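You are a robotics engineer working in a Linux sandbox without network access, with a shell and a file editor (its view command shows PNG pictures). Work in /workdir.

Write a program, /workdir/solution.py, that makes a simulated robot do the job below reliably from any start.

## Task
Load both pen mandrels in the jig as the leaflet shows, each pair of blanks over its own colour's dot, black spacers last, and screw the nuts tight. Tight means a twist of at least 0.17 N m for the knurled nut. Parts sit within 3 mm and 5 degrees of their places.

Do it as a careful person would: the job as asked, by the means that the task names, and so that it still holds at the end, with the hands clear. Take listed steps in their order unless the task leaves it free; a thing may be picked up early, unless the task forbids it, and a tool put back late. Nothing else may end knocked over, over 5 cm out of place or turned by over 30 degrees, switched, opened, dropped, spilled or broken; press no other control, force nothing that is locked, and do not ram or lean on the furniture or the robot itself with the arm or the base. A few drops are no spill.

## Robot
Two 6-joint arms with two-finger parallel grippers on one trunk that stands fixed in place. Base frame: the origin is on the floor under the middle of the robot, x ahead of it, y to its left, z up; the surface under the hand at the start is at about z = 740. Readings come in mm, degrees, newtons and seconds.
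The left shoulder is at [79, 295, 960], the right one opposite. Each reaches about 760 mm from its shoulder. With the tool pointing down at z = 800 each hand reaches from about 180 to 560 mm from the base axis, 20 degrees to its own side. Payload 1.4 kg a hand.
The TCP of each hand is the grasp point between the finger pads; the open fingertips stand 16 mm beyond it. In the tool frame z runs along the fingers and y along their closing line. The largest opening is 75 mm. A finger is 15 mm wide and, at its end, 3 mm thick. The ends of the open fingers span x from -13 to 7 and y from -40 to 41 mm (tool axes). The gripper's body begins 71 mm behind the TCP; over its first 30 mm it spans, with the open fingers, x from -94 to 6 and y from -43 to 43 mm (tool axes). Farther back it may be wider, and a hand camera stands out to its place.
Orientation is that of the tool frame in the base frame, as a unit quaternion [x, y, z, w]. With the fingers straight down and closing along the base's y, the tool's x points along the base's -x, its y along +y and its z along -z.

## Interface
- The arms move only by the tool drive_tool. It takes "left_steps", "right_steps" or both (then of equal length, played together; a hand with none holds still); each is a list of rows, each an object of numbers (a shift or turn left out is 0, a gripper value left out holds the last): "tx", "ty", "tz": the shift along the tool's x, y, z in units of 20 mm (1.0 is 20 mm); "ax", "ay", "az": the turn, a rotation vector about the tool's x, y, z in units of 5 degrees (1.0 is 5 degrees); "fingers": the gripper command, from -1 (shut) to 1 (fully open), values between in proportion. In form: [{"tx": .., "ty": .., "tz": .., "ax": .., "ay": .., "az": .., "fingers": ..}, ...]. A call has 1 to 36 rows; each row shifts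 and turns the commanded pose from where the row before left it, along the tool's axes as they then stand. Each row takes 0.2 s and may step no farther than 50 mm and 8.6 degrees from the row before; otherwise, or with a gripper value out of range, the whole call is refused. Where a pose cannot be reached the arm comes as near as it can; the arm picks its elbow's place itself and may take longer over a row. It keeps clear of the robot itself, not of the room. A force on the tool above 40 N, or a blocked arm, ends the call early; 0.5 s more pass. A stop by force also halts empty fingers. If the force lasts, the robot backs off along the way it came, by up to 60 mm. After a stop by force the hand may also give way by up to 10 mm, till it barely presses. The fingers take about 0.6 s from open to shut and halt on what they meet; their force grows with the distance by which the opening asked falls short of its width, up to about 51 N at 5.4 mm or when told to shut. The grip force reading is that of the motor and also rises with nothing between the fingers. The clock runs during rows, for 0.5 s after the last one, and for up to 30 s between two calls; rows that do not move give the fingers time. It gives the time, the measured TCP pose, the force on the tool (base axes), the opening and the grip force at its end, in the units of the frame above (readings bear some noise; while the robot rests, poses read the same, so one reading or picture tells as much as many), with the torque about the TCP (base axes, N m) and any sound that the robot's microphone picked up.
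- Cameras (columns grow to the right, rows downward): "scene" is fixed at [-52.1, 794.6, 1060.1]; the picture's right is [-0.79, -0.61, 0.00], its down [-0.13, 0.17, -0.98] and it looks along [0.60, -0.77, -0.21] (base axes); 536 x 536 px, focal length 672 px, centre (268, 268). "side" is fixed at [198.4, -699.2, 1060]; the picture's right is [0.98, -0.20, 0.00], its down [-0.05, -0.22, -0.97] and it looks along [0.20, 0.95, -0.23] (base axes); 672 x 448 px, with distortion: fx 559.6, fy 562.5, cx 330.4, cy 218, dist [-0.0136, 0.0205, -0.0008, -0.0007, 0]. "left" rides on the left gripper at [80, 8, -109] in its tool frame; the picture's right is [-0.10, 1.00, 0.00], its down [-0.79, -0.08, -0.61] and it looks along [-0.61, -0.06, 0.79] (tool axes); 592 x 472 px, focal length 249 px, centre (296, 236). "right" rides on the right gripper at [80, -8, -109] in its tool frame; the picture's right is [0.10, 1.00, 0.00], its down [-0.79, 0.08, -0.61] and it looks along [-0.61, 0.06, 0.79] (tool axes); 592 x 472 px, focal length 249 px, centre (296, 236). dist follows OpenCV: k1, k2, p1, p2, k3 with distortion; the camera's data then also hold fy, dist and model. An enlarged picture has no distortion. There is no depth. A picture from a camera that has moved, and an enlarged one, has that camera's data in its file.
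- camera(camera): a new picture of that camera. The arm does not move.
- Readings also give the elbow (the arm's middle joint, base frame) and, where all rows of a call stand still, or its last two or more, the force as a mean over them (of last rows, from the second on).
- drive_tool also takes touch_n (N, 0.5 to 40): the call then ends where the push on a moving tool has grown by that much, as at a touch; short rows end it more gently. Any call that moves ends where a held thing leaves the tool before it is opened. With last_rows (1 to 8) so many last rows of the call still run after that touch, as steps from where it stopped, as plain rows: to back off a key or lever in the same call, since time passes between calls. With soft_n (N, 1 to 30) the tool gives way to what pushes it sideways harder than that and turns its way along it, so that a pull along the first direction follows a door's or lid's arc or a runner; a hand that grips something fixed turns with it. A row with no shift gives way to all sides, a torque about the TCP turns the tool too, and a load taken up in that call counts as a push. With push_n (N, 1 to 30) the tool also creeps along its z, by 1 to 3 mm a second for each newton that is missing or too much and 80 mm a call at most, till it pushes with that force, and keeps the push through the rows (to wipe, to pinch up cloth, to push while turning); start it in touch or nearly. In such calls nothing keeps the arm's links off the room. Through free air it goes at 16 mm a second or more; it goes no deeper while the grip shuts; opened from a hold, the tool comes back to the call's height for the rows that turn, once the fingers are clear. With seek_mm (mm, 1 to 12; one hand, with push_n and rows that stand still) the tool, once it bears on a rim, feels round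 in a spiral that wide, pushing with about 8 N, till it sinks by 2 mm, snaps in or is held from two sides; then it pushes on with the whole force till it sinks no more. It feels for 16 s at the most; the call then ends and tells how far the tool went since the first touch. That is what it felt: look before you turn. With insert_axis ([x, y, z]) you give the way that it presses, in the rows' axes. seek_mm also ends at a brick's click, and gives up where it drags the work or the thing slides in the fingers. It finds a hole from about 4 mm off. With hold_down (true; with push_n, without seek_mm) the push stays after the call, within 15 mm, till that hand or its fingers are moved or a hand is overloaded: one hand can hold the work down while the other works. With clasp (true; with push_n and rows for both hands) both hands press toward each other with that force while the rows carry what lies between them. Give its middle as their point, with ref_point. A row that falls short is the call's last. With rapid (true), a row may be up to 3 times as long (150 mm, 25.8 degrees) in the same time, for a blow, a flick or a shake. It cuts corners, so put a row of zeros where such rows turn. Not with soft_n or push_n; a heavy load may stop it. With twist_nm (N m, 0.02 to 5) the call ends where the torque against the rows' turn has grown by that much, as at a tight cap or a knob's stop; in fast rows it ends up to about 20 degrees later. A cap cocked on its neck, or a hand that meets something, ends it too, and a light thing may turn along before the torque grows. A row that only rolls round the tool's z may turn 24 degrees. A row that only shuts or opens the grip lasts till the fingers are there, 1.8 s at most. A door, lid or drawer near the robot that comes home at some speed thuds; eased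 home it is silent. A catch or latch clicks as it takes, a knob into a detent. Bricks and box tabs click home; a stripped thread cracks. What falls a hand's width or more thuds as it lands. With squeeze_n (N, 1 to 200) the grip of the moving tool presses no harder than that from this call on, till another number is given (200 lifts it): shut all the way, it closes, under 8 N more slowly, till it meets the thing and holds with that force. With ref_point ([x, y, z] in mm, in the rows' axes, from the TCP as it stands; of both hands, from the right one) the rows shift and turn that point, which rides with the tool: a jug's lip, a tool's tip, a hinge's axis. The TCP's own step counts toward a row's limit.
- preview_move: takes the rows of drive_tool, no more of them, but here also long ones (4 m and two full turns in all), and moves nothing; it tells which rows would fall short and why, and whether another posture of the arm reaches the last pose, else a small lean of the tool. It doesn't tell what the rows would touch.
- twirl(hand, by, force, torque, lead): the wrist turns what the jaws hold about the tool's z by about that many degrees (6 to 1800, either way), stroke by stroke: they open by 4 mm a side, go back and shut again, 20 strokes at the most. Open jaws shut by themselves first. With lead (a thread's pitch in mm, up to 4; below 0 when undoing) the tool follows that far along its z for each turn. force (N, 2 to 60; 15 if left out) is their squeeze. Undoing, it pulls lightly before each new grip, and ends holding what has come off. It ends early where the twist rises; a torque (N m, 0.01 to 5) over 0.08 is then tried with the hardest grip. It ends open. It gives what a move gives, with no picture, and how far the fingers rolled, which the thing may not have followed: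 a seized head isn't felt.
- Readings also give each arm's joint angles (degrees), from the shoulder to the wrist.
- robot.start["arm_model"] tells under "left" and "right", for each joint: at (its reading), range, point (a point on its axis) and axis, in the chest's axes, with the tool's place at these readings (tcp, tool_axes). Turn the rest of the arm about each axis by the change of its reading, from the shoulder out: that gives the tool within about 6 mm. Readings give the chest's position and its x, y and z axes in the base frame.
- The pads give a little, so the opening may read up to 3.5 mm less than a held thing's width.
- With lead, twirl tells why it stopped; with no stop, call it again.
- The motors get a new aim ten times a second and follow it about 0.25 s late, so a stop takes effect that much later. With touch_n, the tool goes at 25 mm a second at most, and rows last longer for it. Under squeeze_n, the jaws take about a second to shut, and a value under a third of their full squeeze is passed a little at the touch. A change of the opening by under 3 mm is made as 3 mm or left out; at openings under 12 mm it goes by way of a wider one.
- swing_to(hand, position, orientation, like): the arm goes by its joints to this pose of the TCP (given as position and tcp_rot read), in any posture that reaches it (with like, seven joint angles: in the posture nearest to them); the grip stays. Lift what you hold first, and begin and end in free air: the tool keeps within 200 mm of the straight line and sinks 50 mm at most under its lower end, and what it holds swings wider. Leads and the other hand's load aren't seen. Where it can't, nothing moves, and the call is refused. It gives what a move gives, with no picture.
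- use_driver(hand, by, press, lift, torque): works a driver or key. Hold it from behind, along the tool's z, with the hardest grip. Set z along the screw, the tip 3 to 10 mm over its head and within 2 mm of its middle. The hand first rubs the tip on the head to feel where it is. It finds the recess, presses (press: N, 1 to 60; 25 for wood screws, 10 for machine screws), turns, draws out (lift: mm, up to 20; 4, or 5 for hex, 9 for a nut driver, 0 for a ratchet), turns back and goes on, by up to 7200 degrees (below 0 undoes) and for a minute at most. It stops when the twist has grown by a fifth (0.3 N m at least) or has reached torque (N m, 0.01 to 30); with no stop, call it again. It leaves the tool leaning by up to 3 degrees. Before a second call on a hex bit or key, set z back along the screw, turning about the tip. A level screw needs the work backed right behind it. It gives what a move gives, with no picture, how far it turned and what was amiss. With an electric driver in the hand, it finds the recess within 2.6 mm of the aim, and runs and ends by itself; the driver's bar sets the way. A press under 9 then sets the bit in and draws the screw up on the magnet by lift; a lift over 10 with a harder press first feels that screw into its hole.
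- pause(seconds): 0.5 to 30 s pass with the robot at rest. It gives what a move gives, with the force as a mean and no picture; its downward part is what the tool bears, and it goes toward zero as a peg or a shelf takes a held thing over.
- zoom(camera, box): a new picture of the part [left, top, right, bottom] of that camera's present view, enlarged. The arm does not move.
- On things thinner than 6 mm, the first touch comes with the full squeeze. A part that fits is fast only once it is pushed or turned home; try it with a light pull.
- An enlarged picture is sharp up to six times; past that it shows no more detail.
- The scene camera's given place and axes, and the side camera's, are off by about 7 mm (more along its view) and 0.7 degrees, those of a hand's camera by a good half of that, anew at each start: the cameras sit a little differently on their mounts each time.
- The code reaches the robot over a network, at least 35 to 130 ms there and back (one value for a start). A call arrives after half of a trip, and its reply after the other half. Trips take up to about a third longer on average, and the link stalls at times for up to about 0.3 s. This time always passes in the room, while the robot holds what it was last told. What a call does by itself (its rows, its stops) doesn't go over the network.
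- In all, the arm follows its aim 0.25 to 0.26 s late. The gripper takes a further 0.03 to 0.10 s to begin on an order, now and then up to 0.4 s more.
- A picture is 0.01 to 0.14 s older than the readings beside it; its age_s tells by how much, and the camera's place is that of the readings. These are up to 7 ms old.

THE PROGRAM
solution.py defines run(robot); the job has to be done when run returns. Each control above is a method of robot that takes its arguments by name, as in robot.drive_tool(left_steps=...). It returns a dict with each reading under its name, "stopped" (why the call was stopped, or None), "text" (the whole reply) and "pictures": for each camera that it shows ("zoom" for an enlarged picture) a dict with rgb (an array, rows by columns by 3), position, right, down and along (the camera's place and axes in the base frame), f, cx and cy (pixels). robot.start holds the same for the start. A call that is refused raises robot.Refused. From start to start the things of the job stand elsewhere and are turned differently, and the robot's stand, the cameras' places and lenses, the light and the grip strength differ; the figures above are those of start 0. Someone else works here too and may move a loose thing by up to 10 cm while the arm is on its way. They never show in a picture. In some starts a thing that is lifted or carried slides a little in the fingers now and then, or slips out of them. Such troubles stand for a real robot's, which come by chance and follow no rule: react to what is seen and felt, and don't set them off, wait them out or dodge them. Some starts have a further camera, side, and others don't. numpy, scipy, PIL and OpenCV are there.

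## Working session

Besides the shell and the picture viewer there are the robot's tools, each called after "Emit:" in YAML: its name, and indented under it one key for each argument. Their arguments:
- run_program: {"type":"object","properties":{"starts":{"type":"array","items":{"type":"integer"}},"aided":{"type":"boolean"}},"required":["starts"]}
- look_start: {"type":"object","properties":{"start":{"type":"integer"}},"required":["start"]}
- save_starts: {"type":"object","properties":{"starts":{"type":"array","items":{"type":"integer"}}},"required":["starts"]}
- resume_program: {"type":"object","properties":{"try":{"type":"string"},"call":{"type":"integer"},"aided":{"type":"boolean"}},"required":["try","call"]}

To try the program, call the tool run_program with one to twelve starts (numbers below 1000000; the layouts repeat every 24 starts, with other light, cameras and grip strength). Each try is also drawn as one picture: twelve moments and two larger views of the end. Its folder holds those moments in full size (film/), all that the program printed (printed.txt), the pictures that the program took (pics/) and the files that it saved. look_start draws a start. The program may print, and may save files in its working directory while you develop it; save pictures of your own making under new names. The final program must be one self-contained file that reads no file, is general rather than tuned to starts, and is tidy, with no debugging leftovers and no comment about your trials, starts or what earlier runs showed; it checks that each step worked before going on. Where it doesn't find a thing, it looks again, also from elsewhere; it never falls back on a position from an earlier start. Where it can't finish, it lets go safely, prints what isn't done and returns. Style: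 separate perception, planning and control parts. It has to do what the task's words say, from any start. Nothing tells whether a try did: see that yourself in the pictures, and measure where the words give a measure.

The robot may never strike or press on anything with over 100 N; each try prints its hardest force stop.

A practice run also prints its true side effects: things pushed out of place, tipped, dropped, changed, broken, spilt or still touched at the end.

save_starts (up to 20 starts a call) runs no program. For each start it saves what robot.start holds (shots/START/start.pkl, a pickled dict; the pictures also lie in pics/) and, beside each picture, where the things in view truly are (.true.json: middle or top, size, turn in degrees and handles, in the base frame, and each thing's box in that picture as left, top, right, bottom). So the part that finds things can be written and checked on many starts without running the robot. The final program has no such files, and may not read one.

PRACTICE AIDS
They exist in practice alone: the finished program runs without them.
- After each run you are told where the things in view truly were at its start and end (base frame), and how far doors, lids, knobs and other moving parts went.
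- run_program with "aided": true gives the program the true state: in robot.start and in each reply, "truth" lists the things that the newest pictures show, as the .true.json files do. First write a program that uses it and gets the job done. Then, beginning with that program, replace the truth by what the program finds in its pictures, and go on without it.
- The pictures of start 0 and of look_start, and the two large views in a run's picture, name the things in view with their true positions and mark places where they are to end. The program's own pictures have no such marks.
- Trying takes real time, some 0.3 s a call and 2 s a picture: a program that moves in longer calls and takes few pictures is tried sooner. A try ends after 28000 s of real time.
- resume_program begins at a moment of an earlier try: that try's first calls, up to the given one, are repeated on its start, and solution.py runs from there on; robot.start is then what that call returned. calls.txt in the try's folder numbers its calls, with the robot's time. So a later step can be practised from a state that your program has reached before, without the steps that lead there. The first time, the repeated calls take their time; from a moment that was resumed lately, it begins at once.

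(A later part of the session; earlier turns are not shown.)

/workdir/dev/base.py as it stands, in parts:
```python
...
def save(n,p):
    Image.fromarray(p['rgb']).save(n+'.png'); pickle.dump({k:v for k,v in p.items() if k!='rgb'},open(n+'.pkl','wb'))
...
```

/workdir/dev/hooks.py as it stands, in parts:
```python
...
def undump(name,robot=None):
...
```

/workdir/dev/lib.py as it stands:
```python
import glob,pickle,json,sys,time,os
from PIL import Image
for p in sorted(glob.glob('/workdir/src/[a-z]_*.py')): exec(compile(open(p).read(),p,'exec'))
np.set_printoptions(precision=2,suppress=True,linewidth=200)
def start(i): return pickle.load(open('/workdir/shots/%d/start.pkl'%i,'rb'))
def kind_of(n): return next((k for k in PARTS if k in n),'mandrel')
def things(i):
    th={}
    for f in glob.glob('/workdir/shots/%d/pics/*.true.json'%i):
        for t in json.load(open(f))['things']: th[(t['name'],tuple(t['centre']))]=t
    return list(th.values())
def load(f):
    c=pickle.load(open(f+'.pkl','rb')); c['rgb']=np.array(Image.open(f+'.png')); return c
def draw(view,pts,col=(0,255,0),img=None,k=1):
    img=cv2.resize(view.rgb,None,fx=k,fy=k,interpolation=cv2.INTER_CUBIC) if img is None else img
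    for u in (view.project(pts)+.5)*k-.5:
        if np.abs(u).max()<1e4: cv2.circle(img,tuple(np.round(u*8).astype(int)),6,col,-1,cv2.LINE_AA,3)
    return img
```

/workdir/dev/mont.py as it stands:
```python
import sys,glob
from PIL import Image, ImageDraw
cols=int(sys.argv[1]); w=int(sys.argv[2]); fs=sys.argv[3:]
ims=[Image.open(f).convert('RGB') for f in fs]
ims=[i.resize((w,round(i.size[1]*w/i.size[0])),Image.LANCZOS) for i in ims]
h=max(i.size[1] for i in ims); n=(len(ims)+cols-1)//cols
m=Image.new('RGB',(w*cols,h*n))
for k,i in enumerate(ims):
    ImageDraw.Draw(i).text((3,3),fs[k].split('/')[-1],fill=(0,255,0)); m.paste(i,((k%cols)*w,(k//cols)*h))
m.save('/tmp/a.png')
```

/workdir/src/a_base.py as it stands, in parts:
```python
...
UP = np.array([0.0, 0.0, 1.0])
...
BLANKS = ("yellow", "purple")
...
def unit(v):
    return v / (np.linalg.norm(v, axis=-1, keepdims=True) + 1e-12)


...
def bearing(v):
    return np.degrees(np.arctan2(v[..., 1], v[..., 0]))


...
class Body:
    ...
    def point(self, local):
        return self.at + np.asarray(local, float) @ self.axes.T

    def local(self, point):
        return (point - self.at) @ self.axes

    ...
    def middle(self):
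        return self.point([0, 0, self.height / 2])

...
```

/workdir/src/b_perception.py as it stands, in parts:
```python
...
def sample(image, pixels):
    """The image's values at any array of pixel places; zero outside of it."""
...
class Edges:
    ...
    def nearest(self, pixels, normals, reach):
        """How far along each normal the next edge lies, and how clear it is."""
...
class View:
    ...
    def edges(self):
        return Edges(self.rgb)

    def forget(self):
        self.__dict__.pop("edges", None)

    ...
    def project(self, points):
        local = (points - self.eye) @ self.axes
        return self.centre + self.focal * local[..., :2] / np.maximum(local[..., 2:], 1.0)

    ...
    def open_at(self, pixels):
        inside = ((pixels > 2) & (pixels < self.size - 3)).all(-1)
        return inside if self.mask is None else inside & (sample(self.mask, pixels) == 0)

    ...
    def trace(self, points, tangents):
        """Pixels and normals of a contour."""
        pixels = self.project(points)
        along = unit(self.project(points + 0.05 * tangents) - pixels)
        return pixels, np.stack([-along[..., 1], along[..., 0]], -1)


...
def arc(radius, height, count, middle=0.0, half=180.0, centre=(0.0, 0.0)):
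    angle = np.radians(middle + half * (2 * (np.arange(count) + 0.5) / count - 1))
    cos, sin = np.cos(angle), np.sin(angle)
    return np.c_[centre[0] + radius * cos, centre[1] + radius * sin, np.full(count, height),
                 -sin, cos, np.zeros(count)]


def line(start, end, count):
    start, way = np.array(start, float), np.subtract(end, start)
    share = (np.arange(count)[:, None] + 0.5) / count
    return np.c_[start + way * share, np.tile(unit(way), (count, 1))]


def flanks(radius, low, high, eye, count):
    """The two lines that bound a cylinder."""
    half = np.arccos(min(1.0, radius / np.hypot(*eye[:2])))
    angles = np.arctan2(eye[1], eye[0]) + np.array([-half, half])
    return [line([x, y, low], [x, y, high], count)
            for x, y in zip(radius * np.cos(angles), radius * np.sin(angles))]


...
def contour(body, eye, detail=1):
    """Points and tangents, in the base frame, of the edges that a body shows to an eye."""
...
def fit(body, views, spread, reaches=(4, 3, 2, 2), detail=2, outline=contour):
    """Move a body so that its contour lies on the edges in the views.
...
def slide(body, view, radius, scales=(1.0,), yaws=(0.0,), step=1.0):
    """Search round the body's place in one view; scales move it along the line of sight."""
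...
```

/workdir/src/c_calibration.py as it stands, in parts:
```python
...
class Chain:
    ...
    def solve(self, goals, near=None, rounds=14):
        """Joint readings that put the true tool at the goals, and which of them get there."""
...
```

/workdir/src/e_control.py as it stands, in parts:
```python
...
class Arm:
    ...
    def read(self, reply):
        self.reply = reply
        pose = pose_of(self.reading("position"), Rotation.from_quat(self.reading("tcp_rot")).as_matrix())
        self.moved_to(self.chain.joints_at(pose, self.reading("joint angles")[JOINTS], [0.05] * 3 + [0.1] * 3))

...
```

View /workdir/start0/pics/000_scene.png

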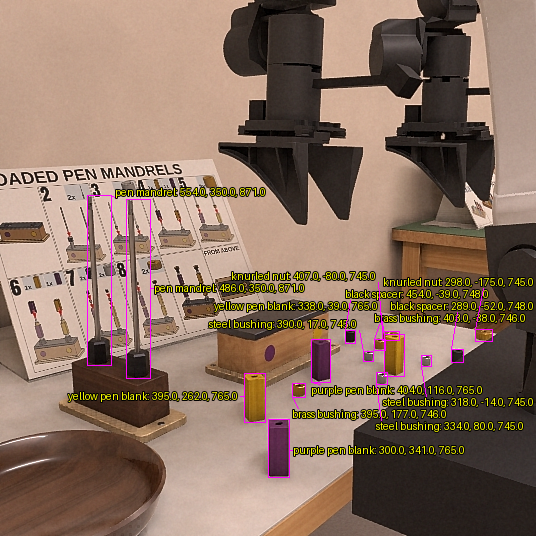

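```bash
cd /workdir && cat > /tmp/v.py <<'E'
exec(open('/workdir/dev/lib.py').read()); exec(open('/workdir/dev/hooks.py').read())
for r in ('014_start1','014_start7'):
    log,views,taps,br=undump('runs/%s/log.pkl'%r)
    print(r,len(views))
    print([(i,b.kind[:3],int(np.linalg.norm(v.eye-b.middle)),int(v.eye[2]-b.middle[2]),int(v.focal)) for i,(b,v,s,j,p) in enumerate(views)])
    os.makedirs('/tmp/cv',exist_ok=True)
    for i,(b,v,s,j,p) in enumerate(views): Image.fromarray(v.rgb).save('/tmp/cv/%s_%03d.png'%(r[-1],i))
E
python3 /tmp/v.py
```

```text
014_start1 62
[(0, 'yel', 158, 75, 884), (1, 'yel', 156, 75, 878), (2, 'nut', 155, 69, 1490), (3, 'nut', 152, 63, 1490), (4, 'spa', 154, 59, 1490), (5, 'spa', 155, 60, 1490), (6, 'spa', 156, 70, 1491), (7, 'spa', 156, 70, 1490), (8, 'bra', 156, 68, 1490), (9, 'bra', 153, 67, 1490), (10, 'bra', 155, 67, 1490), (11, 'bra', 156, 66, 1506), (12, 'yel', 157, 76, 878), (13, 'yel', 159, 77, 878), (14, 'ste', 155, 68, 1491), (15, 'ste', 154, 68, 1490), (16, 'nut', 155, 67, 1491), (17, 'nut', 157, 69, 1491), (18, 'ste', 155, 68, 1506), (19, 'ste', 157, 68, 1490), (20, 'ste', 155, 68, 1490), (21, 'ste', 155, 71, 1490), (22, 'pur', 157, 76, 879), (23, 'pur', 157, 77, 878), (24, 'man', 243, 160, 1506), (25, 'man', 242, 169, 1491), (26, 'man', 181, -18, 1380), (27, 'man', 177, -18, 1337), (28, 'man', 210, 111, 1490), (29, 'man', 212, 114, 1506), (30, 'man', 239, 159, 1490), (31, 'man', 239, 159, 1490), (32, 'yel', 160, 79, 889), (33, 'yel', 160, 82, 878), (34, 'nut', 157, 70, 1490), (35, 'nut', 155, 71, 1490), (36, 'spa', 158, 73, 1491), (37, 'spa', 161, 74, 1491), (38, 'spa', 159, 73, 1490), (39, 'spa', 156, 73, 1490), (40, 'bra', 158, 71, 1490), (41, 'bra', 156, 68, 1490), (42, 'bra', 157, 71, 1490), (43, 'bra', 160, 73, 1490), (44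, 'yel', 159, 78, 884), (45, 'yel', 161, 76, 919), (46, 'ste', 157, 71, 1506), (47, 'ste', 158, 74, 1491), (48, 'nut', 157, 71, 1490), (49, 'nut', 155, 72, 1506), (50, 'ste', 158, 71, 1491), (51, 'ste', 159, 70, 1490), (52, 'ste', 158, 71, 1490), (53, 'ste', 155, 65, 1490), (54, 'pur', 163, 90, 865), (55, 'pur', 157, 75, 919), (56, 'pur', 160, 76, 898), (57, 'pur', 161, 69, 965), (58, 'ste', 155, 68, 1490), (59, 'ste', 155, 64, 1506), (60, 'man', 183, -14, 1401), (61, 'man', 180, -13, 1367)]
014_start7 63
[(0, 'spa', 155, 73, 1490), (1, 'spa', 155, 74, 1490), (2, 'pur', 155, 79, 847), (3, 'pur', 157, 76, 898), (4, 'pur', 161, 91, 905), (5, 'pur', 158, 88, 898), (6, 'ste', 154, 71, 1490), (7, 'ste', 154, 70, 1506), (8, 'ste', 153, 71, 1490), (9, 'ste', 152, 69, 1490), (10, 'nut', 153, 71, 1490), (11, 'nut', 153, 70, 1491), (12, 'bra', 157, 84, 1506), (13, 'bra', 157, 84, 1506), (14, 'yel', 161, 91, 911), (15, 'yel', 161, 91, 911), (16, 'yel', 156, 74, 889), (17, 'yel', 160, 80, 889), (18, 'spa', 155, 75, 1490), (19, 'spa', 158, 83, 1491), (20, 'bra', 153, 72, 1490), (21, 'bra', 154, 72, 1506), (22, 'ste', 154, 71, 1490), (23, 'ste', 158, 72, 1491), (24, 'man', 176, -23, 1342), (25, 'man', 179, -21, 1367), (26, 'man', 211, 117, 1491), (27, 'man', 214, 119, 1490), (28, 'man', 238, 159, 1490), (29, 'man', 239, 160, 1490), (30, 'man', 242, 161, 1490), (31, 'man', 242, 171, 1491), (32, 'spa', 153, 70, 1490), (33, 'spa', 152, 73, 1490), (34, 'pur', 153, 75, 847), (35, 'pur', 150, 75, 823), (36, 'pur', 153, 75, 853), (37, 'pur', 152, 76, 835), (38, 'ste', 149, 67, 1490), (39, 'ste', 148, 66, 1491), (40, 'nut', 151, 67, 1490), (41, 'nut', 150, 64, 1490), (42, 'ste', 150, 68, 1491), (43, 'ste', 153, 69, 1490), (44, 'nut', 150, 67, 1490), (45, 'nut', 150, 66, 1490), (46, 'bra', 151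, 68, 1506), (47, 'bra', 152, 66, 1490), (48, 'yel', 168, 116, 1023), (49, 'yel', 167, 115, 1023), (50, 'yel', 153, 75, 853), (51, 'yel', 152, 74, 843), (52, 'spa', 152, 68, 1490), (53, 'spa', 150, 69, 1490), (54, 'bra', 150, 67, 1491), (55, 'bra', 151, 68, 1490), (56, 'ste', 151, 67, 1491), (57, 'ste', 149, 64, 1490), (58, 'ste', 151, 66, 1490), (59, 'ste', 149, 66, 1491), (60, 'man', 179, -36, 1354), (61, 'man', 201, 103, 1490), (62, 'man', 202, 107, 1491)]
```

```bash
cd /tmp/cv && python3 /workdir/dev/mont.py 4 400 1_000.png 1_002.png 1_004.png 1_008.png 1_014.png 1_022.png 1_024.png 1_026.png 1_028.png 7_006.png 7_024.png 7_026.png
```

```text
(no output)
```

View /tmp/a.png

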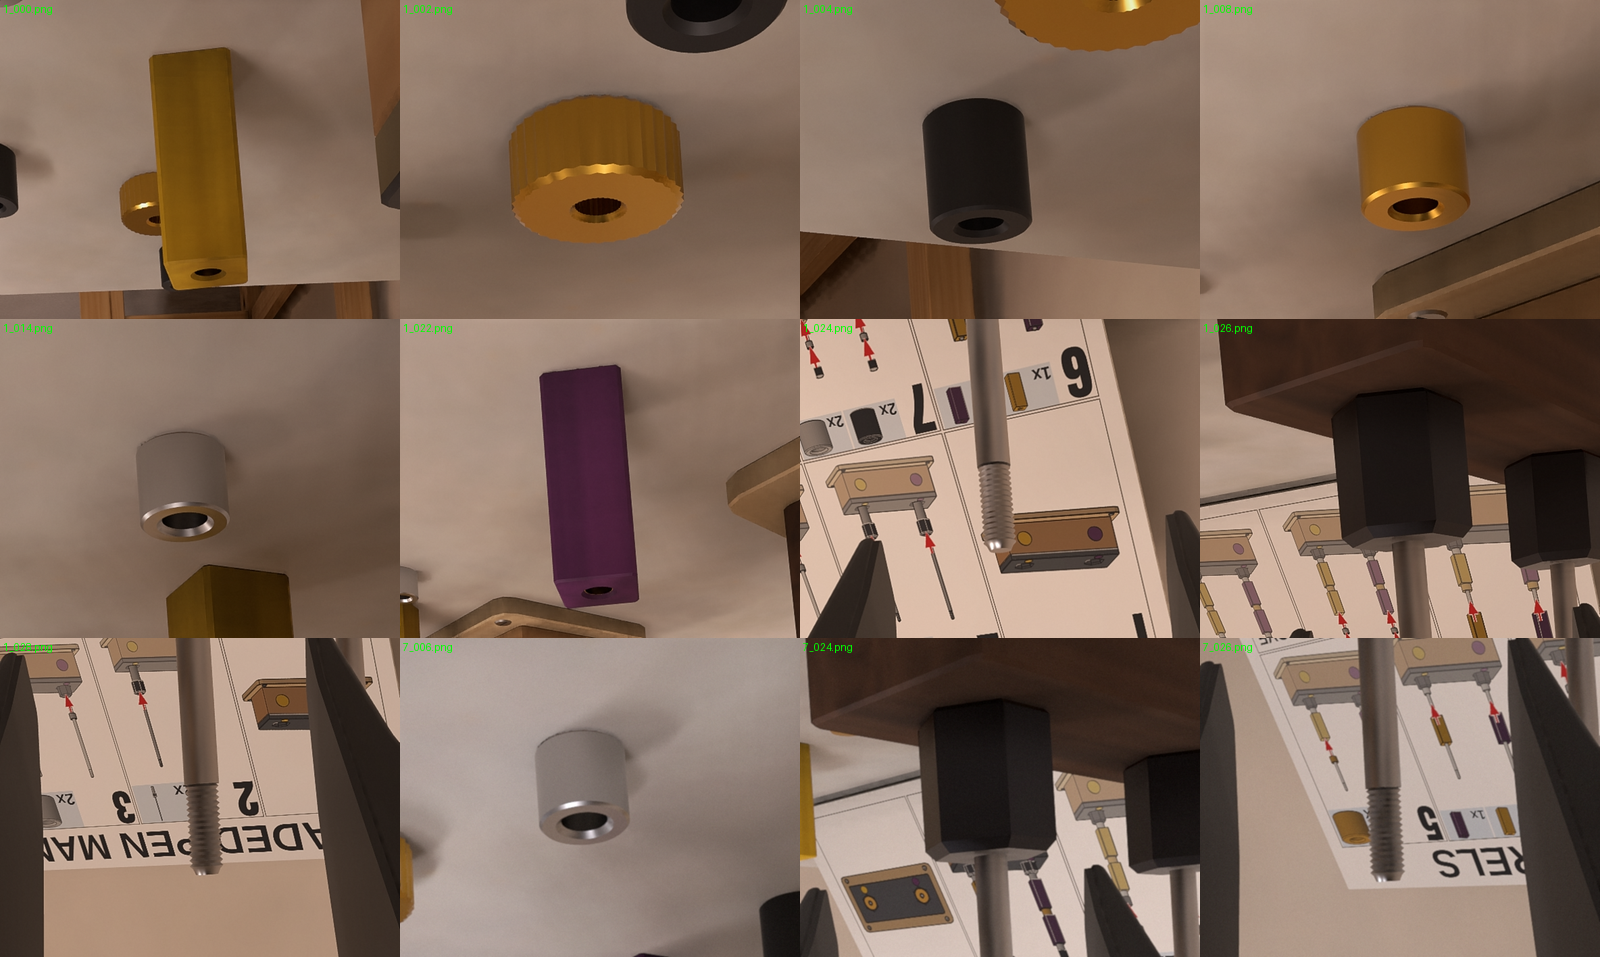

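```bash
cd /workdir && cat > dev/ev_shape.py <<'E'
exec(open('/workdir/dev/lib.py').read()); exec(open('/workdir/dev/hooks.py').read())
V=[]
for r in ('014_start1','014_start7'): V+=undump('runs/%s/log.pkl'%r)[1]
def rings(profile,eye,count):
    """edges of a turned shape"""
    profile=np.array(profile,float); way=unit(np.diff(profile,axis=0)); out=[]
    for i in range(1,len(profile)-1):
        ring=arc(*profile[i],count); radial=np.c_[ring[:,4],-ring[:,3]]; to=eye-ring[:,:3]; across=(radial*to[:,:2]).sum(1)
        facing=[(w[1]*across-w[0]*to[:,2])/np.linalg.norm(to,axis=1)>0.03 for w in way[i-1:i+1]]
        out.append(ring[facing[0]|facing[1]])
    return out
P={k:[(0,0),(R-c,0),(R,c),(R,H-c),(R-c,H),(m,H),(3.3,H-d),(3.3,0)] for k,(R,H,c,m,d) in dict(steel=(6.5,11,.6,4.3,1),brass=(8,12,.8,4.3,1),spacer=(7.5,16,.5,4.3,1),nut=(12.4,11,.8,4.1,.8)).items()}
def parts(body,eye,n):
    e=body.local(eye); p=P[body.kind]; L=rings(p,e,n); L[-1]=L[-1][(L[-1][:,:2]@unit(e[:2]))<-1.5]
    return L+[np.vstack(flanks(p[2][0],p[2][1],p[3][1],e,n//5))]
def outl(body,eye,detail):
    L=np.vstack(parts(body,eye,20*detail)); return body.point(L[:,:3]),L[:,3:]@body.axes.T
for kind in P:
  vs=[(b,v) for b,v,*_ in V if b.kind==kind]; fits=[]
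  for b,v in vs:
    small=copy(v); small.forget(); small.rgb=cv2.resize(v.rgb,None,fx=.25,fy=.25,interpolation=cv2.INTER_AREA); small.focal=v.focal/4; small.centre=(v.centre+.5)/4-.5
    s=slide(b,small,25,(.96,1,1.04)); fits.append(fit(s,[v],[4,4,4,0,0,0],(8,5,3,2),3,outl))
  for it in range(4):
    rows=[[] for _ in range(7)]
    for k,(b,v) in enumerate(vs):
        f=fits[k]=fit(fits[k],[v],[4,4,4,0,0,0],(4,3,2,2),3,outl)
        for i,L in enumerate(parts(f,v.eye,80)):
            if not len(L): continue
            pts=f.point(L[:,:3]); px,nr=v.trace(pts,L[:,3:]@f.axes.T); g,w=v.edges.nearest(px,nr,3.5); rad=unit(L[:,:3]*[1,1,0])@f.axes.T
            rows[i].append(np.c_[((v.project(pts+rad*.1)-px)*nr).sum(1)*10,((v.project(pts+UP*.1)-px)*nr).sum(1)*10,g,w*v.open_at(px)])
    p=np.array(P[kind],float); msg=[]
    for i,R in enumerate(rows):
        R=np.vstack(R); x=np.zeros(2)
        for _ in range(5):
            w=R[:,3]/(1+(R[:,2]-R[:,:2]@x)**2); x=np.linalg.solve((R[:,:2].T*w)@R[:,:2]+np.eye(2)*300,(R[:,:2].T*w)@R[:,2])
        if i<6: p[i+1]+=x*([1,0] if i in(0,3,4) else [0,1] if i in (1,2) else 1)
        msg.append('%s w%.2f'%(x.round(2),w.mean()))
    P[kind]=[tuple(a) for a in p]
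  print(kind,np.round(P[kind],2).tolist(),msg)
  print('  z',np.array([f.at[2]-740 for f in fits]).round(1)); print('  along',np.array([(f.at-b.at)@unit((b.at-v.eye)*[1,1,0]) for f,(b,v) in zip(fits,vs)]).round(1))
  for k in (0,5): Image.fromarray(draw(vs[k][1],outl(fits[k],vs[k][1].eye,3)[0],k=2)[200:750,300:900]).save('/tmp/s_%s%d.png'%(kind,k))
E
python3 dev/ev_shape.py; python3 dev/mont.py 4 400 /tmp/s_*.png
```

```text
steel [[0.0, 0.0], [6.11, 0.0], [6.5, 0.4], [6.5, 10.55], [6.07, 11.0], [4.14, 11.0], [3.26, 10.16], [3.3, 0.0]] ['[0.06 0.07] w0.51', '[ 0.03 -0.01] w0.65', '[0. 0.] w0.78', '[ 0.01 -0.01] w0.77', '[0.01 0.02] w0.76', '[0. 0.] w0.85', '[-0.02  0.  ] w0.86']
  z [ 0.1 -0.1  0.4  0.8  0.9  0.5 -0.5 -0.4 -0.4 -0.9 -0.1 -0.5 -0.4 -0.  -1.4 -1.3 -1.5 -2.  -0.2 -0.8  0.4  0.5  0.4  0.2  0.6  0.2 -4.9 -5.1]
  along [-0.3 -0.2 -1.  -1.  -1.1 -0.5 -1.4 -1.7 -1.3 -1.2 -1.4  1.3 -0.2  2.1  0.1 -0.  -0.5 -0.4  0.4 -0.3 -1.4 -1.  -1.1 -0.7 -1.1 -1.3 -0.5 -5.3]Traceback (most recent call last):
  File "/workdir/dev/ev_shape.py", line 33, in <module>
    R=np.vstack(R); x=np.zeros(2)
    return _nx.concatenate(arrs, 0, dtype=dtype, casting=casting)
           ~~~~~~~~~~~~~~~^^^^^^^^^^^^^^^^^^^^^^^^^^^^^^^^^^^^^^^
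ValueError: need at least one array to concatenate
```

View /tmp/a.png

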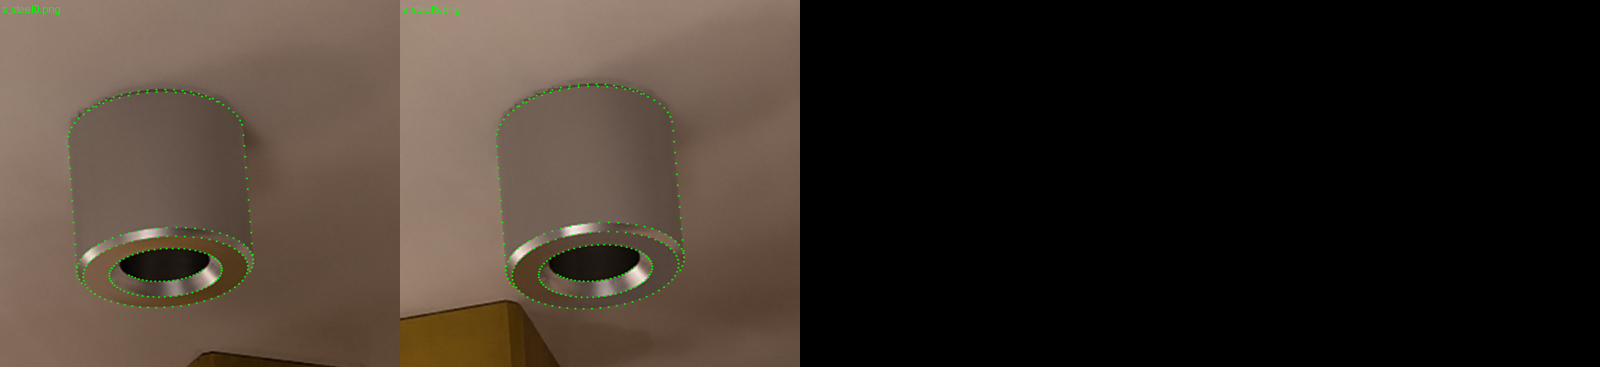

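```bash
cd /workdir && sed -i 's/rows=\[\[\] for _ in range(7)\]/rows=[[np.zeros((1,4))] for _ in range(7)]/' dev/ev_shape.py && python3 dev/ev_shape.py; python3 dev/mont.py 3 480 /tmp/s_[bn]*.png /tmp/s_sp*.png
```

```text
steel [[0.0, 0.0], [6.11, 0.0], [6.5, 0.4], [6.5, 10.55], [6.07, 11.0], [4.14, 11.0], [3.26, 10.16], [3.3, 0.0]] ['[0.06 0.07] w0.51', '[ 0.03 -0.01] w0.65', '[0. 0.] w0.78', '[ 0.01 -0.01] w0.77', '[0.01 0.02] w0.76', '[0. 0.] w0.85', '[-0.02  0.  ] w0.86']
  z [ 0.1 -0.1  0.4  0.8  0.9  0.5 -0.5 -0.4 -0.4 -0.9 -0.1 -0.5 -0.4 -0.  -1.4 -1.3 -1.5 -2.  -0.2 -0.8  0.4  0.5  0.4  0.2  0.6  0.2 -4.9 -5.1]
  along [-0.3 -0.2 -1.  -1.  -1.1 -0.5 -1.4 -1.7 -1.3 -1.2 -1.4  1.3 -0.2  2.1  0.1 -0.  -0.5 -0.4  0.4 -0.3 -1.4 -1.  -1.1 -0.7 -1.1 -1.3 -0.5 -5.3]
brass [[0.0, 0.0], [7.25, 0.0], [8.0, 0.28], [8.0, 11.44], [7.49, 12.0], [4.14, 12.0], [3.31, 11.15], [3.3, 0.0]] ['[0. 0.] w0.00', '[-0.05 -0.06] w0.62', '[0.01 0.01] w0.70', '[ 0.03 -0.02] w0.70', '[0.02 0.02] w0.72', '[0.01 0.  ] w0.80', '[-0.03  0.  ] w0.79']
  z [ 0.2 -0.1  0.1  0.2 -0.3 -0.6 -0.7 -0.8 -0.6 -0.5  0.6 -4.3  3.6  9.   0.   0.1]
  along [ 0.4  0.1  0.6  0.8 -0.3  0.1 -0.9 -0.6  0.6  0.5  1.8 10.1  8.  -6.4 -2.5 -2.6]
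spacer [[0.0, 0.0], [7.02, 0.0], [7.5, 0.11], [7.5, 15.48], [7.05, 16.0], [4.13, 16.0], [3.34, 15.16], [3.3, 0.0]] ['[0. 0.] w0.00', '[-0.08 -0.05] w0.72', '[ 0.03 -0.  ] w0.75', '[ 0.01 -0.02] w0.76', '[0.   0.03] w0.74', '[ 0. -0.] w0.93', '[0. 0.] w0.90']
  z [-0.4 -0.2  0.1 -0.5 -0.7 -0.6 -1.3 -1.2 -1.3 -1.6  1.9 -0.4  0.3  0.6  0.4 -3. ]
  along [ 2.4  1.9  1.6  0.6 -0.1  0.3 -0.7 -0.9  1.3  0.8  3.4  2.5  0.2 -0.1 -1.   4.3]
nut [[0.0, 0.0], [11.43, 0.0], [12.4, 0.57], [12.4, 10.23], [11.44, 11.0], [4.15, 11.0], [3.33, 10.15], [3.3, 0.0]] ['[ 0.   -0.01] w0.66', '[-0.14 -0.05] w0.50', '[-0.07 -0.  ] w0.58', '[-0.   -0.03] w0.68', '[-0.  0.] w0.82', '[ 0. -0.] w0.94', '[0.04 0.  ] w0.92']
  z [ 0.3  0.1  0.1 -0.3 -0.5 -0.2 -0.9 -0.9 -1.2 -1.1  0.8  0.5  0.5  0.4]
  along [-0.3 -1.6 -0.3 -0.2 -1.1 -0.3  1.1  1.2  0.5  0.1 -1.4 -1.4 -1.1 -0.7]
```

View /tmp/a.png

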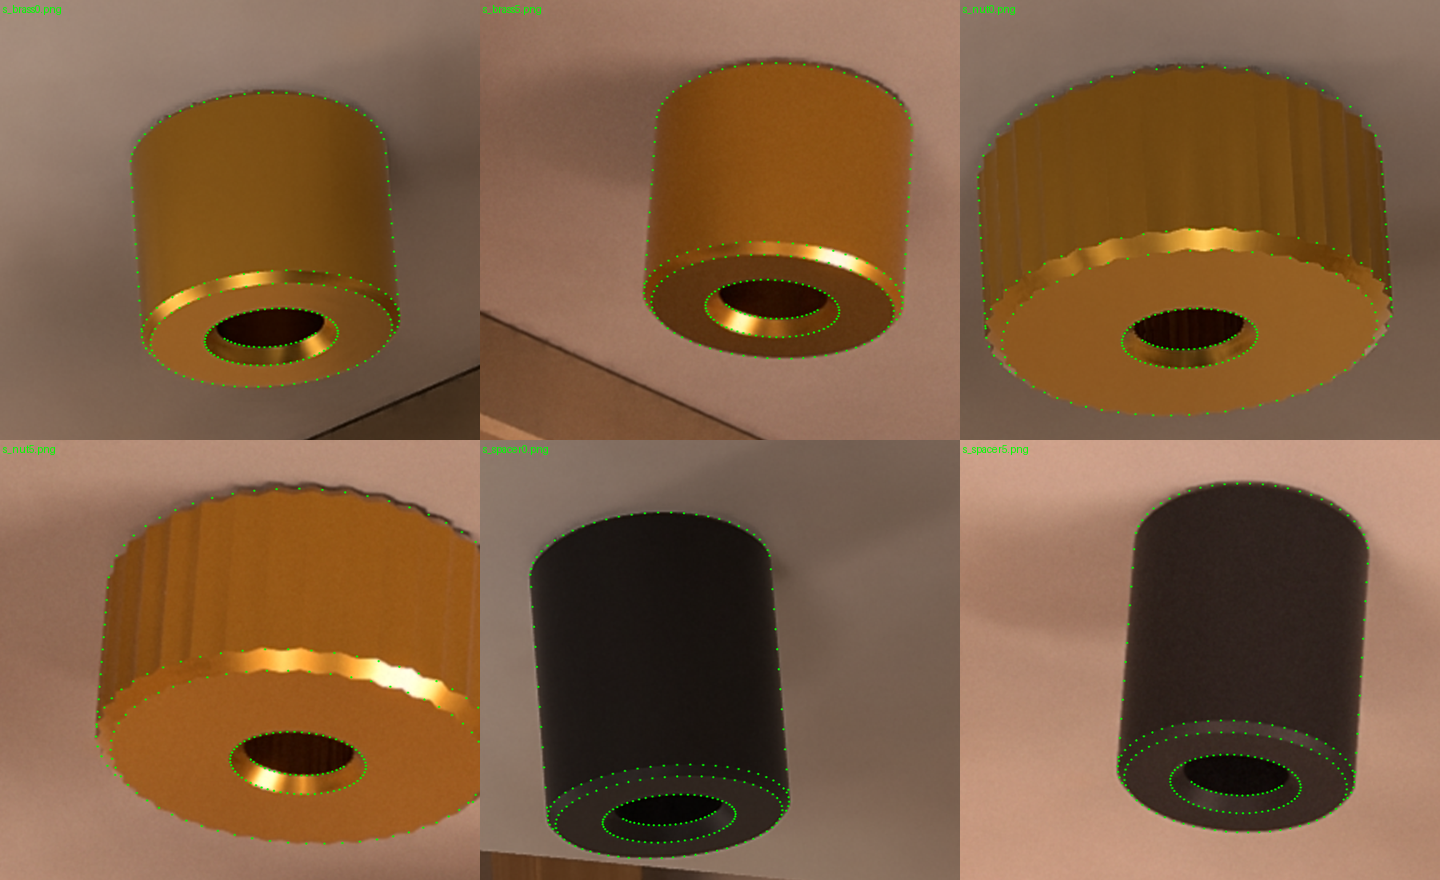

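```bash
cd /workdir && cat > /tmp/v.py <<'E'
import pickle,numpy as np
np.set_printoptions(precision=2,suppress=True,linewidth=200)
for r in ('015_start16','015_start23'):
    log=pickle.load(open('runs/%s/log.pkl'%r,'rb'))
    R=[l for l in log if l[2]=='ramp']; A=[l for l in log if l[2]=='arrive']
    D=[];H=[];C=[]
    for k in range(0,len(R),4):
        e=np.array([l[4]-l[3] for l in R[k:k+4]])
        D+= [e[0]-e[2],e[1]-e[3]]; H.append(np.abs(e[2]-e[3])/2); C.append(-(e[2]+e[3])/2)
    print(r,'repeat rms',np.sqrt((np.array(D)**2).mean(0)),'max',np.abs(D).max(0))
    if r[-1]=='6':
      for a,h,c in zip(A,H,C): print(a[0][0],a[1],'load',a[5],'half',h,'centre',c)
    L=np.array([a[5] for a in A]); H=np.array(H); C=np.array(C)
    for s in (slice(0,len(A)//2),slice(len(A)//2,None)):
      print('  half mean',H[s].mean(0),'sd',H[s].std(0),'centre',C[s].mean(0),C[s].std(0))
E
python3 /tmp/v.py
```

```text
015_start16 repeat rms [0.17 0.52 0.85 0.53 0.39 0.38] max [0.47 1.62 2.59 1.37 1.67 1.66]
l 0 load [ 0.    5.39  5.44  0.66  0.01 -0.  ] half [0.25 1.16 1.21 1.14 0.56 0.75] centre [ 0.07  0.01 -0.35  0.02  0.03  0.05]
l 1 load [ 0.    8.49  5.85  1.04  0.01 -0.  ] half [0.31 1.5  0.91 1.09 0.61 0.52] centre [ 0.19  0.04 -0.8   0.46  0.14  0.11]
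l 2 load [ 0.   11.26  6.2   1.39  0.   -0.  ] half [0.36 1.61 1.06 1.24 0.54 0.67] centre [ 0.06 -0.23 -0.88  0.53  0.05  0.13]
l 3 load [ 0.    8.66  6.3   1.67  0.   -0.  ] half [0.47 1.42 1.1  1.18 0.78 0.6 ] centre [ 0.28 -0.44  0.01 -0.    0.24  0.2 ]
l 4 load [ 0.    3.71  5.31  1.16  0.01 -0.  ] half [0.02 0.07 0.1  0.47 0.04 0.04] centre [ 1.96  0.21 -0.77  3.    1.06  1.17]
l 5 load [ 0.    7.03  5.28  1.26  0.01 -0.  ] half [0.41 1.28 1.25 1.48 0.8  0.51] centre [ 1.39 -0.45  1.03  0.53  1.02  0.74]
r 0 load [ 0.    5.39  5.44  0.66  0.01 -0.  ] half [0.61 0.96 0.95 0.92 0.63 0.77] centre [ 0.03 -0.22 -0.05 -0.05  0.04  0.05]
r 1 load [ 0.    8.49  5.85  1.04  0.   -0.  ] half [0.58 1.3  1.09 1.02 0.77 0.58] centre [ 0.28 -0.24 -0.26  0.11  0.08  0.1 ]
r 2 load [ 0.   11.27  6.2   1.39  0.   -0.  ] half [0.5  1.49 1.06 1.29 0.53 0.72] centre [ 0.15 -0.39  0.03 -0.17 -0.11 -0.15]
r 3 load [ 0.    8.67  6.3   1.67  0.   -0.  ] half [0.39 1.33 1.18 1.13 0.51 0.6 ] centre [ 0.18 -0.28 -0.05  0.18  0.08  0.  ]
r 4 load [ 0.    3.71  5.31  1.16  0.01 -0.  ] half [0.   0.09 0.09 0.15 0.08 0.15] centre [ 1.67 -0.57  0.25  2.02  0.43  0.63]
r 5 load [ 0.    7.03  5.28  1.26  0.01 -0.  ] half [0.48 1.45 1.09 1.06 0.66 0.73] centre [ 1.36 -0.08  0.54  1.39  0.69  0.81]
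  half mean [0.3  1.17 0.94 1.1  0.56 0.51] sd [0.15 0.51 0.39 0.31 0.25 0.23] centre [ 0.66 -0.14 -0.29  0.76  0.42  0.4 ] [0.74 0.25 0.67 1.03 0.44 0.41]
  half mean [0.43 1.1  0.91 0.93 0.53 0.59] sd [0.2  0.49 0.37 0.37 0.22 0.21] centre [ 0.61 -0.3   0.08  0.58  0.2   0.24] [0.65 0.15 0.26 0.82 0.27 0.35]
015_start23 repeat rms [0.12 0.56 0.76 0.42 0.32 0.22] max [0.3  1.89 2.65 0.83 1.2  0.76]
  half mean [0.39 1.02 1.07 1.08 0.55 0.58] sd [0.18 0.44 0.49 0.46 0.24 0.26] centre [ 0.62 -0.29 -0.16  0.81  0.1   0.16] [0.68 0.18 0.67 0.97 0.2  0.27]
  half mean [0.35 1.13 0.98 0.86 0.63 0.56] sd [0.16 0.51 0.36 0.29 0.3  0.25] centre [ 0.72 -0.2   0.14  0.25  0.26  0.37] [0.69 0.2  0.38 0.67 0.35 0.42]
```

```bash
cd /workdir && cat > /tmp/v.py <<'E'
import pickle,numpy as np
np.set_printoptions(precision=2,suppress=True,linewidth=200)
for r in ('015_start16','015_start23'):
    log=pickle.load(open('runs/%s/log.pkl'%r,'rb'))
    R=[l for l in log if l[2]=='ramp' and l[1]<4]
    for k in range(0,len(R),8):
        e=np.array([l[4]-l[3] for l in R[k:k+4]]); print(R[k][0][0],R[k][1],e[0],e[2],'|',e[1],e[3])
E
python3 /tmp/v.py
```

```text
l 0 [ 0.35  0.88 -0.44  0.83  0.69  0.54] [ 0.18  1.15 -0.86  1.12  0.53  0.7 ] | [-0.36 -0.95  1.13 -0.85 -0.47 -0.71] [-0.31 -1.16  1.57 -1.16 -0.59 -0.79]
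l 2 [ 0.36  2.37 -1.21  1.69  0.63  0.62] [ 0.29  1.85 -0.18  0.71  0.5   0.54] | [-0.38 -0.75 -0.17 -0.39 -0.84 -0.79] [-0.42 -1.38  1.94 -1.77 -0.59 -0.81]
r 0 [ 0.67  0.81 -0.67  0.84  0.88  0.94] [ 0.59  1.18 -0.9   0.97  0.59  0.72] | [-0.59 -0.88  1.38 -0.95 -0.85 -0.61] [-0.64 -0.74  1.01 -0.87 -0.67 -0.83]
r 2 [ 0.26  1.6  -0.61  0.82  0.52  0.58] [ 0.35  1.88 -1.09  1.46  0.64  0.87] | [-0.65 -1.22  1.1  -1.07 -0.77 -0.85] [-0.65 -1.1   1.03 -1.12 -0.43 -0.57]
l 0 [ 0.24  0.98 -0.5   0.74  0.6   0.39] [ 0.4   1.09 -0.72  0.96  0.73  0.79] | [-0.72 -0.83  1.45 -0.85 -0.75 -0.89] [-0.68 -0.86  1.63 -1.29 -0.62 -0.85]
l 2 [ 0.31  1.38 -1.02  1.37  0.46  0.62] [ 0.38  1.39 -1.17  1.2   0.53  0.57] | [-0.59 -0.71  1.85 -1.77 -0.72 -0.63] [-0.47 -0.97  2.43 -2.07 -0.51 -0.57]
r 0 [ 0.42  1.14 -0.85  0.83  0.78  0.8 ] [ 0.36  0.99 -0.64  0.66  0.63  0.61] | [-0.56 -1.08  1.36 -0.85 -0.88 -0.71] [-0.31 -1.09  1.62 -1.09 -0.42 -0.57]
r 2 [ 0.12  1.66 -0.3   0.41  0.69  0.61] [ 0.16  1.64 -1.09  1.24  0.84  0.5 ] | [-0.53 -1.42  0.71 -1.05 -0.75 -1.02] [-0.65 -0.98  0.62 -0.44 -0.71 -0.67]
```

```bash
cd /workdir && cat > /tmp/v.py <<'E'
exec(open('/workdir/dev/lib.py').read()); exec(open('/workdir/dev/hooks.py').read())
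V1=undump('runs/014_start1/log.pkl')[1]; V7=undump('runs/014_start7/log.pkl')[1]
def rod(lo,hi):
    def o(body,eye,detail):
        L=np.vstack(flanks(3.17,lo,hi,body.local(eye),60)); return body.point(L[:,:3]),L[:,3:]@body.axes.T
    return o
def rect(v,b,z0,z1,w,k):
    side=unit(np.cross(b.axes[:,2],b.at-v.eye)); X,Z=np.meshgrid(np.arange(-w,w,1/k),np.arange(z1,z0,-1/k))
    img=sample(v.rgb,v.project(b.at+X[...,None]*side+Z[...,None]*b.axes[:,2])); img=(255*(img/255.)**.6).astype(np.uint8)
    for z in range(int(z0)+1,int(z1)): cv2.line(img,(0,int((z1-z)*k)),(25 if z%5==0 else 8,int((z1-z)*k)),(0,255,0)); z%5==0 and cv2.putText(img,str(z),(28,int((z1-z)*k)+4),0,.4,(0,255,0))
    for x in range(-w,w): cv2.line(img,(int((x+w)*k),0),(int((x+w)*k),20 if x%5==0 else 8),(0,255,0))
    return img
out=[]
for V,ids,z0,z1,w,k in ((V1,(28,29,30,31),217,244,8,25),(V7,(26,27,28,29),217,244,8,25),(V1,(26,27),35,80,19,15),(V7,(24,25),35,80,19,15)):
    b=V[ids[0]][0]; vs=[V[i][1] for i in ids]; o=rod(190,222) if z0>100 else rod(73,95)
    for _ in range(3): b=fit(b,vs,[3,3,0,0,0,0] if z0>100 else [1,1,0,0,0,0],(30,20,10,5,3,2),3,o)
    print(b.at-V[ids[0]][0].at,bearing(b.local(vs[0].eye))); out.append(rect(vs[0],b,z0,z1,w,k)[:675])
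Image.fromarray(np.hstack(out)).save('/tmp/a.png')
for V in (V1,V7):
  for b,v,*_ in V:
    if b.kind in BLANKS:
        small=copy(v); small.forget(); small.rgb=cv2.resize(v.rgb,None,fx=.25,fy=.25,interpolation=cv2.INTER_AREA); small.focal=v.focal/4; small.centre=(v.centre+.5)/4-.5
        f=fit(slide(b,small,15,(.97,1,1.03)),[v],[4,4,4,0,0,3],(8,5,3,2),3); print('%.1f/%.1f'%(f.at[2]-740,(f.at-b.at)@unit((b.at-v.eye)*[1,1,0])),end=' ')
b,v=V1[0][:2]; f=fit(b,[v],[4,4,4,0,0,3],(20,12,8,5,3,2),3); Image.fromarray(draw(v,contour(f,v.eye,3)[0],k=2)[100:900,380:800]).save('/tmp/b.png')
E
python3 /tmp/v.py; python3 - <<'E'
from PIL import Image
a=Image.open('/tmp/a.png'); b=Image.open('/tmp/b.png').resize((354,675)); m=Image.new('RGB',(a.size[0]+354,675)); m.paste(a); m.paste(b,(a.size[0],0)); m.resize((1720,506)).save('/tmp/a.png')
E
```

```text
[ 1.31 -0.21  0.  ] -32.7159312319791
[-0.21  0.01  0.  ] 141.36931815048243
[-0.13 -0.36  0.  ] -34.64569113319377
[-4.02 -0.37  0.  ] 139.90297382170326
-0.0/1.0 0.2/0.5 0.5/0.2 0.5/0.3 -0.0/1.3 -0.1/0.9 -0.9/-0.6 -0.2/-0.4 -0.0/0.3 -0.3/0.5 -0.9/2.6 2.6/4.8 5.0/-5.0 1.7/3.3 -0.5/2.4 -0.7/2.0 -1.8/2.3 -1.6/0.8 -1.0/-0.8 -0.6/0.6 -0.2/-1.0 -0.2/3.0 -0.3/-1.0 -0.2/-0.5 0.0/0.2 -0.3/-0.5 -0.1/0.2 -0.3/2.5 -0.2/1.0 -0.1/1.9 
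```

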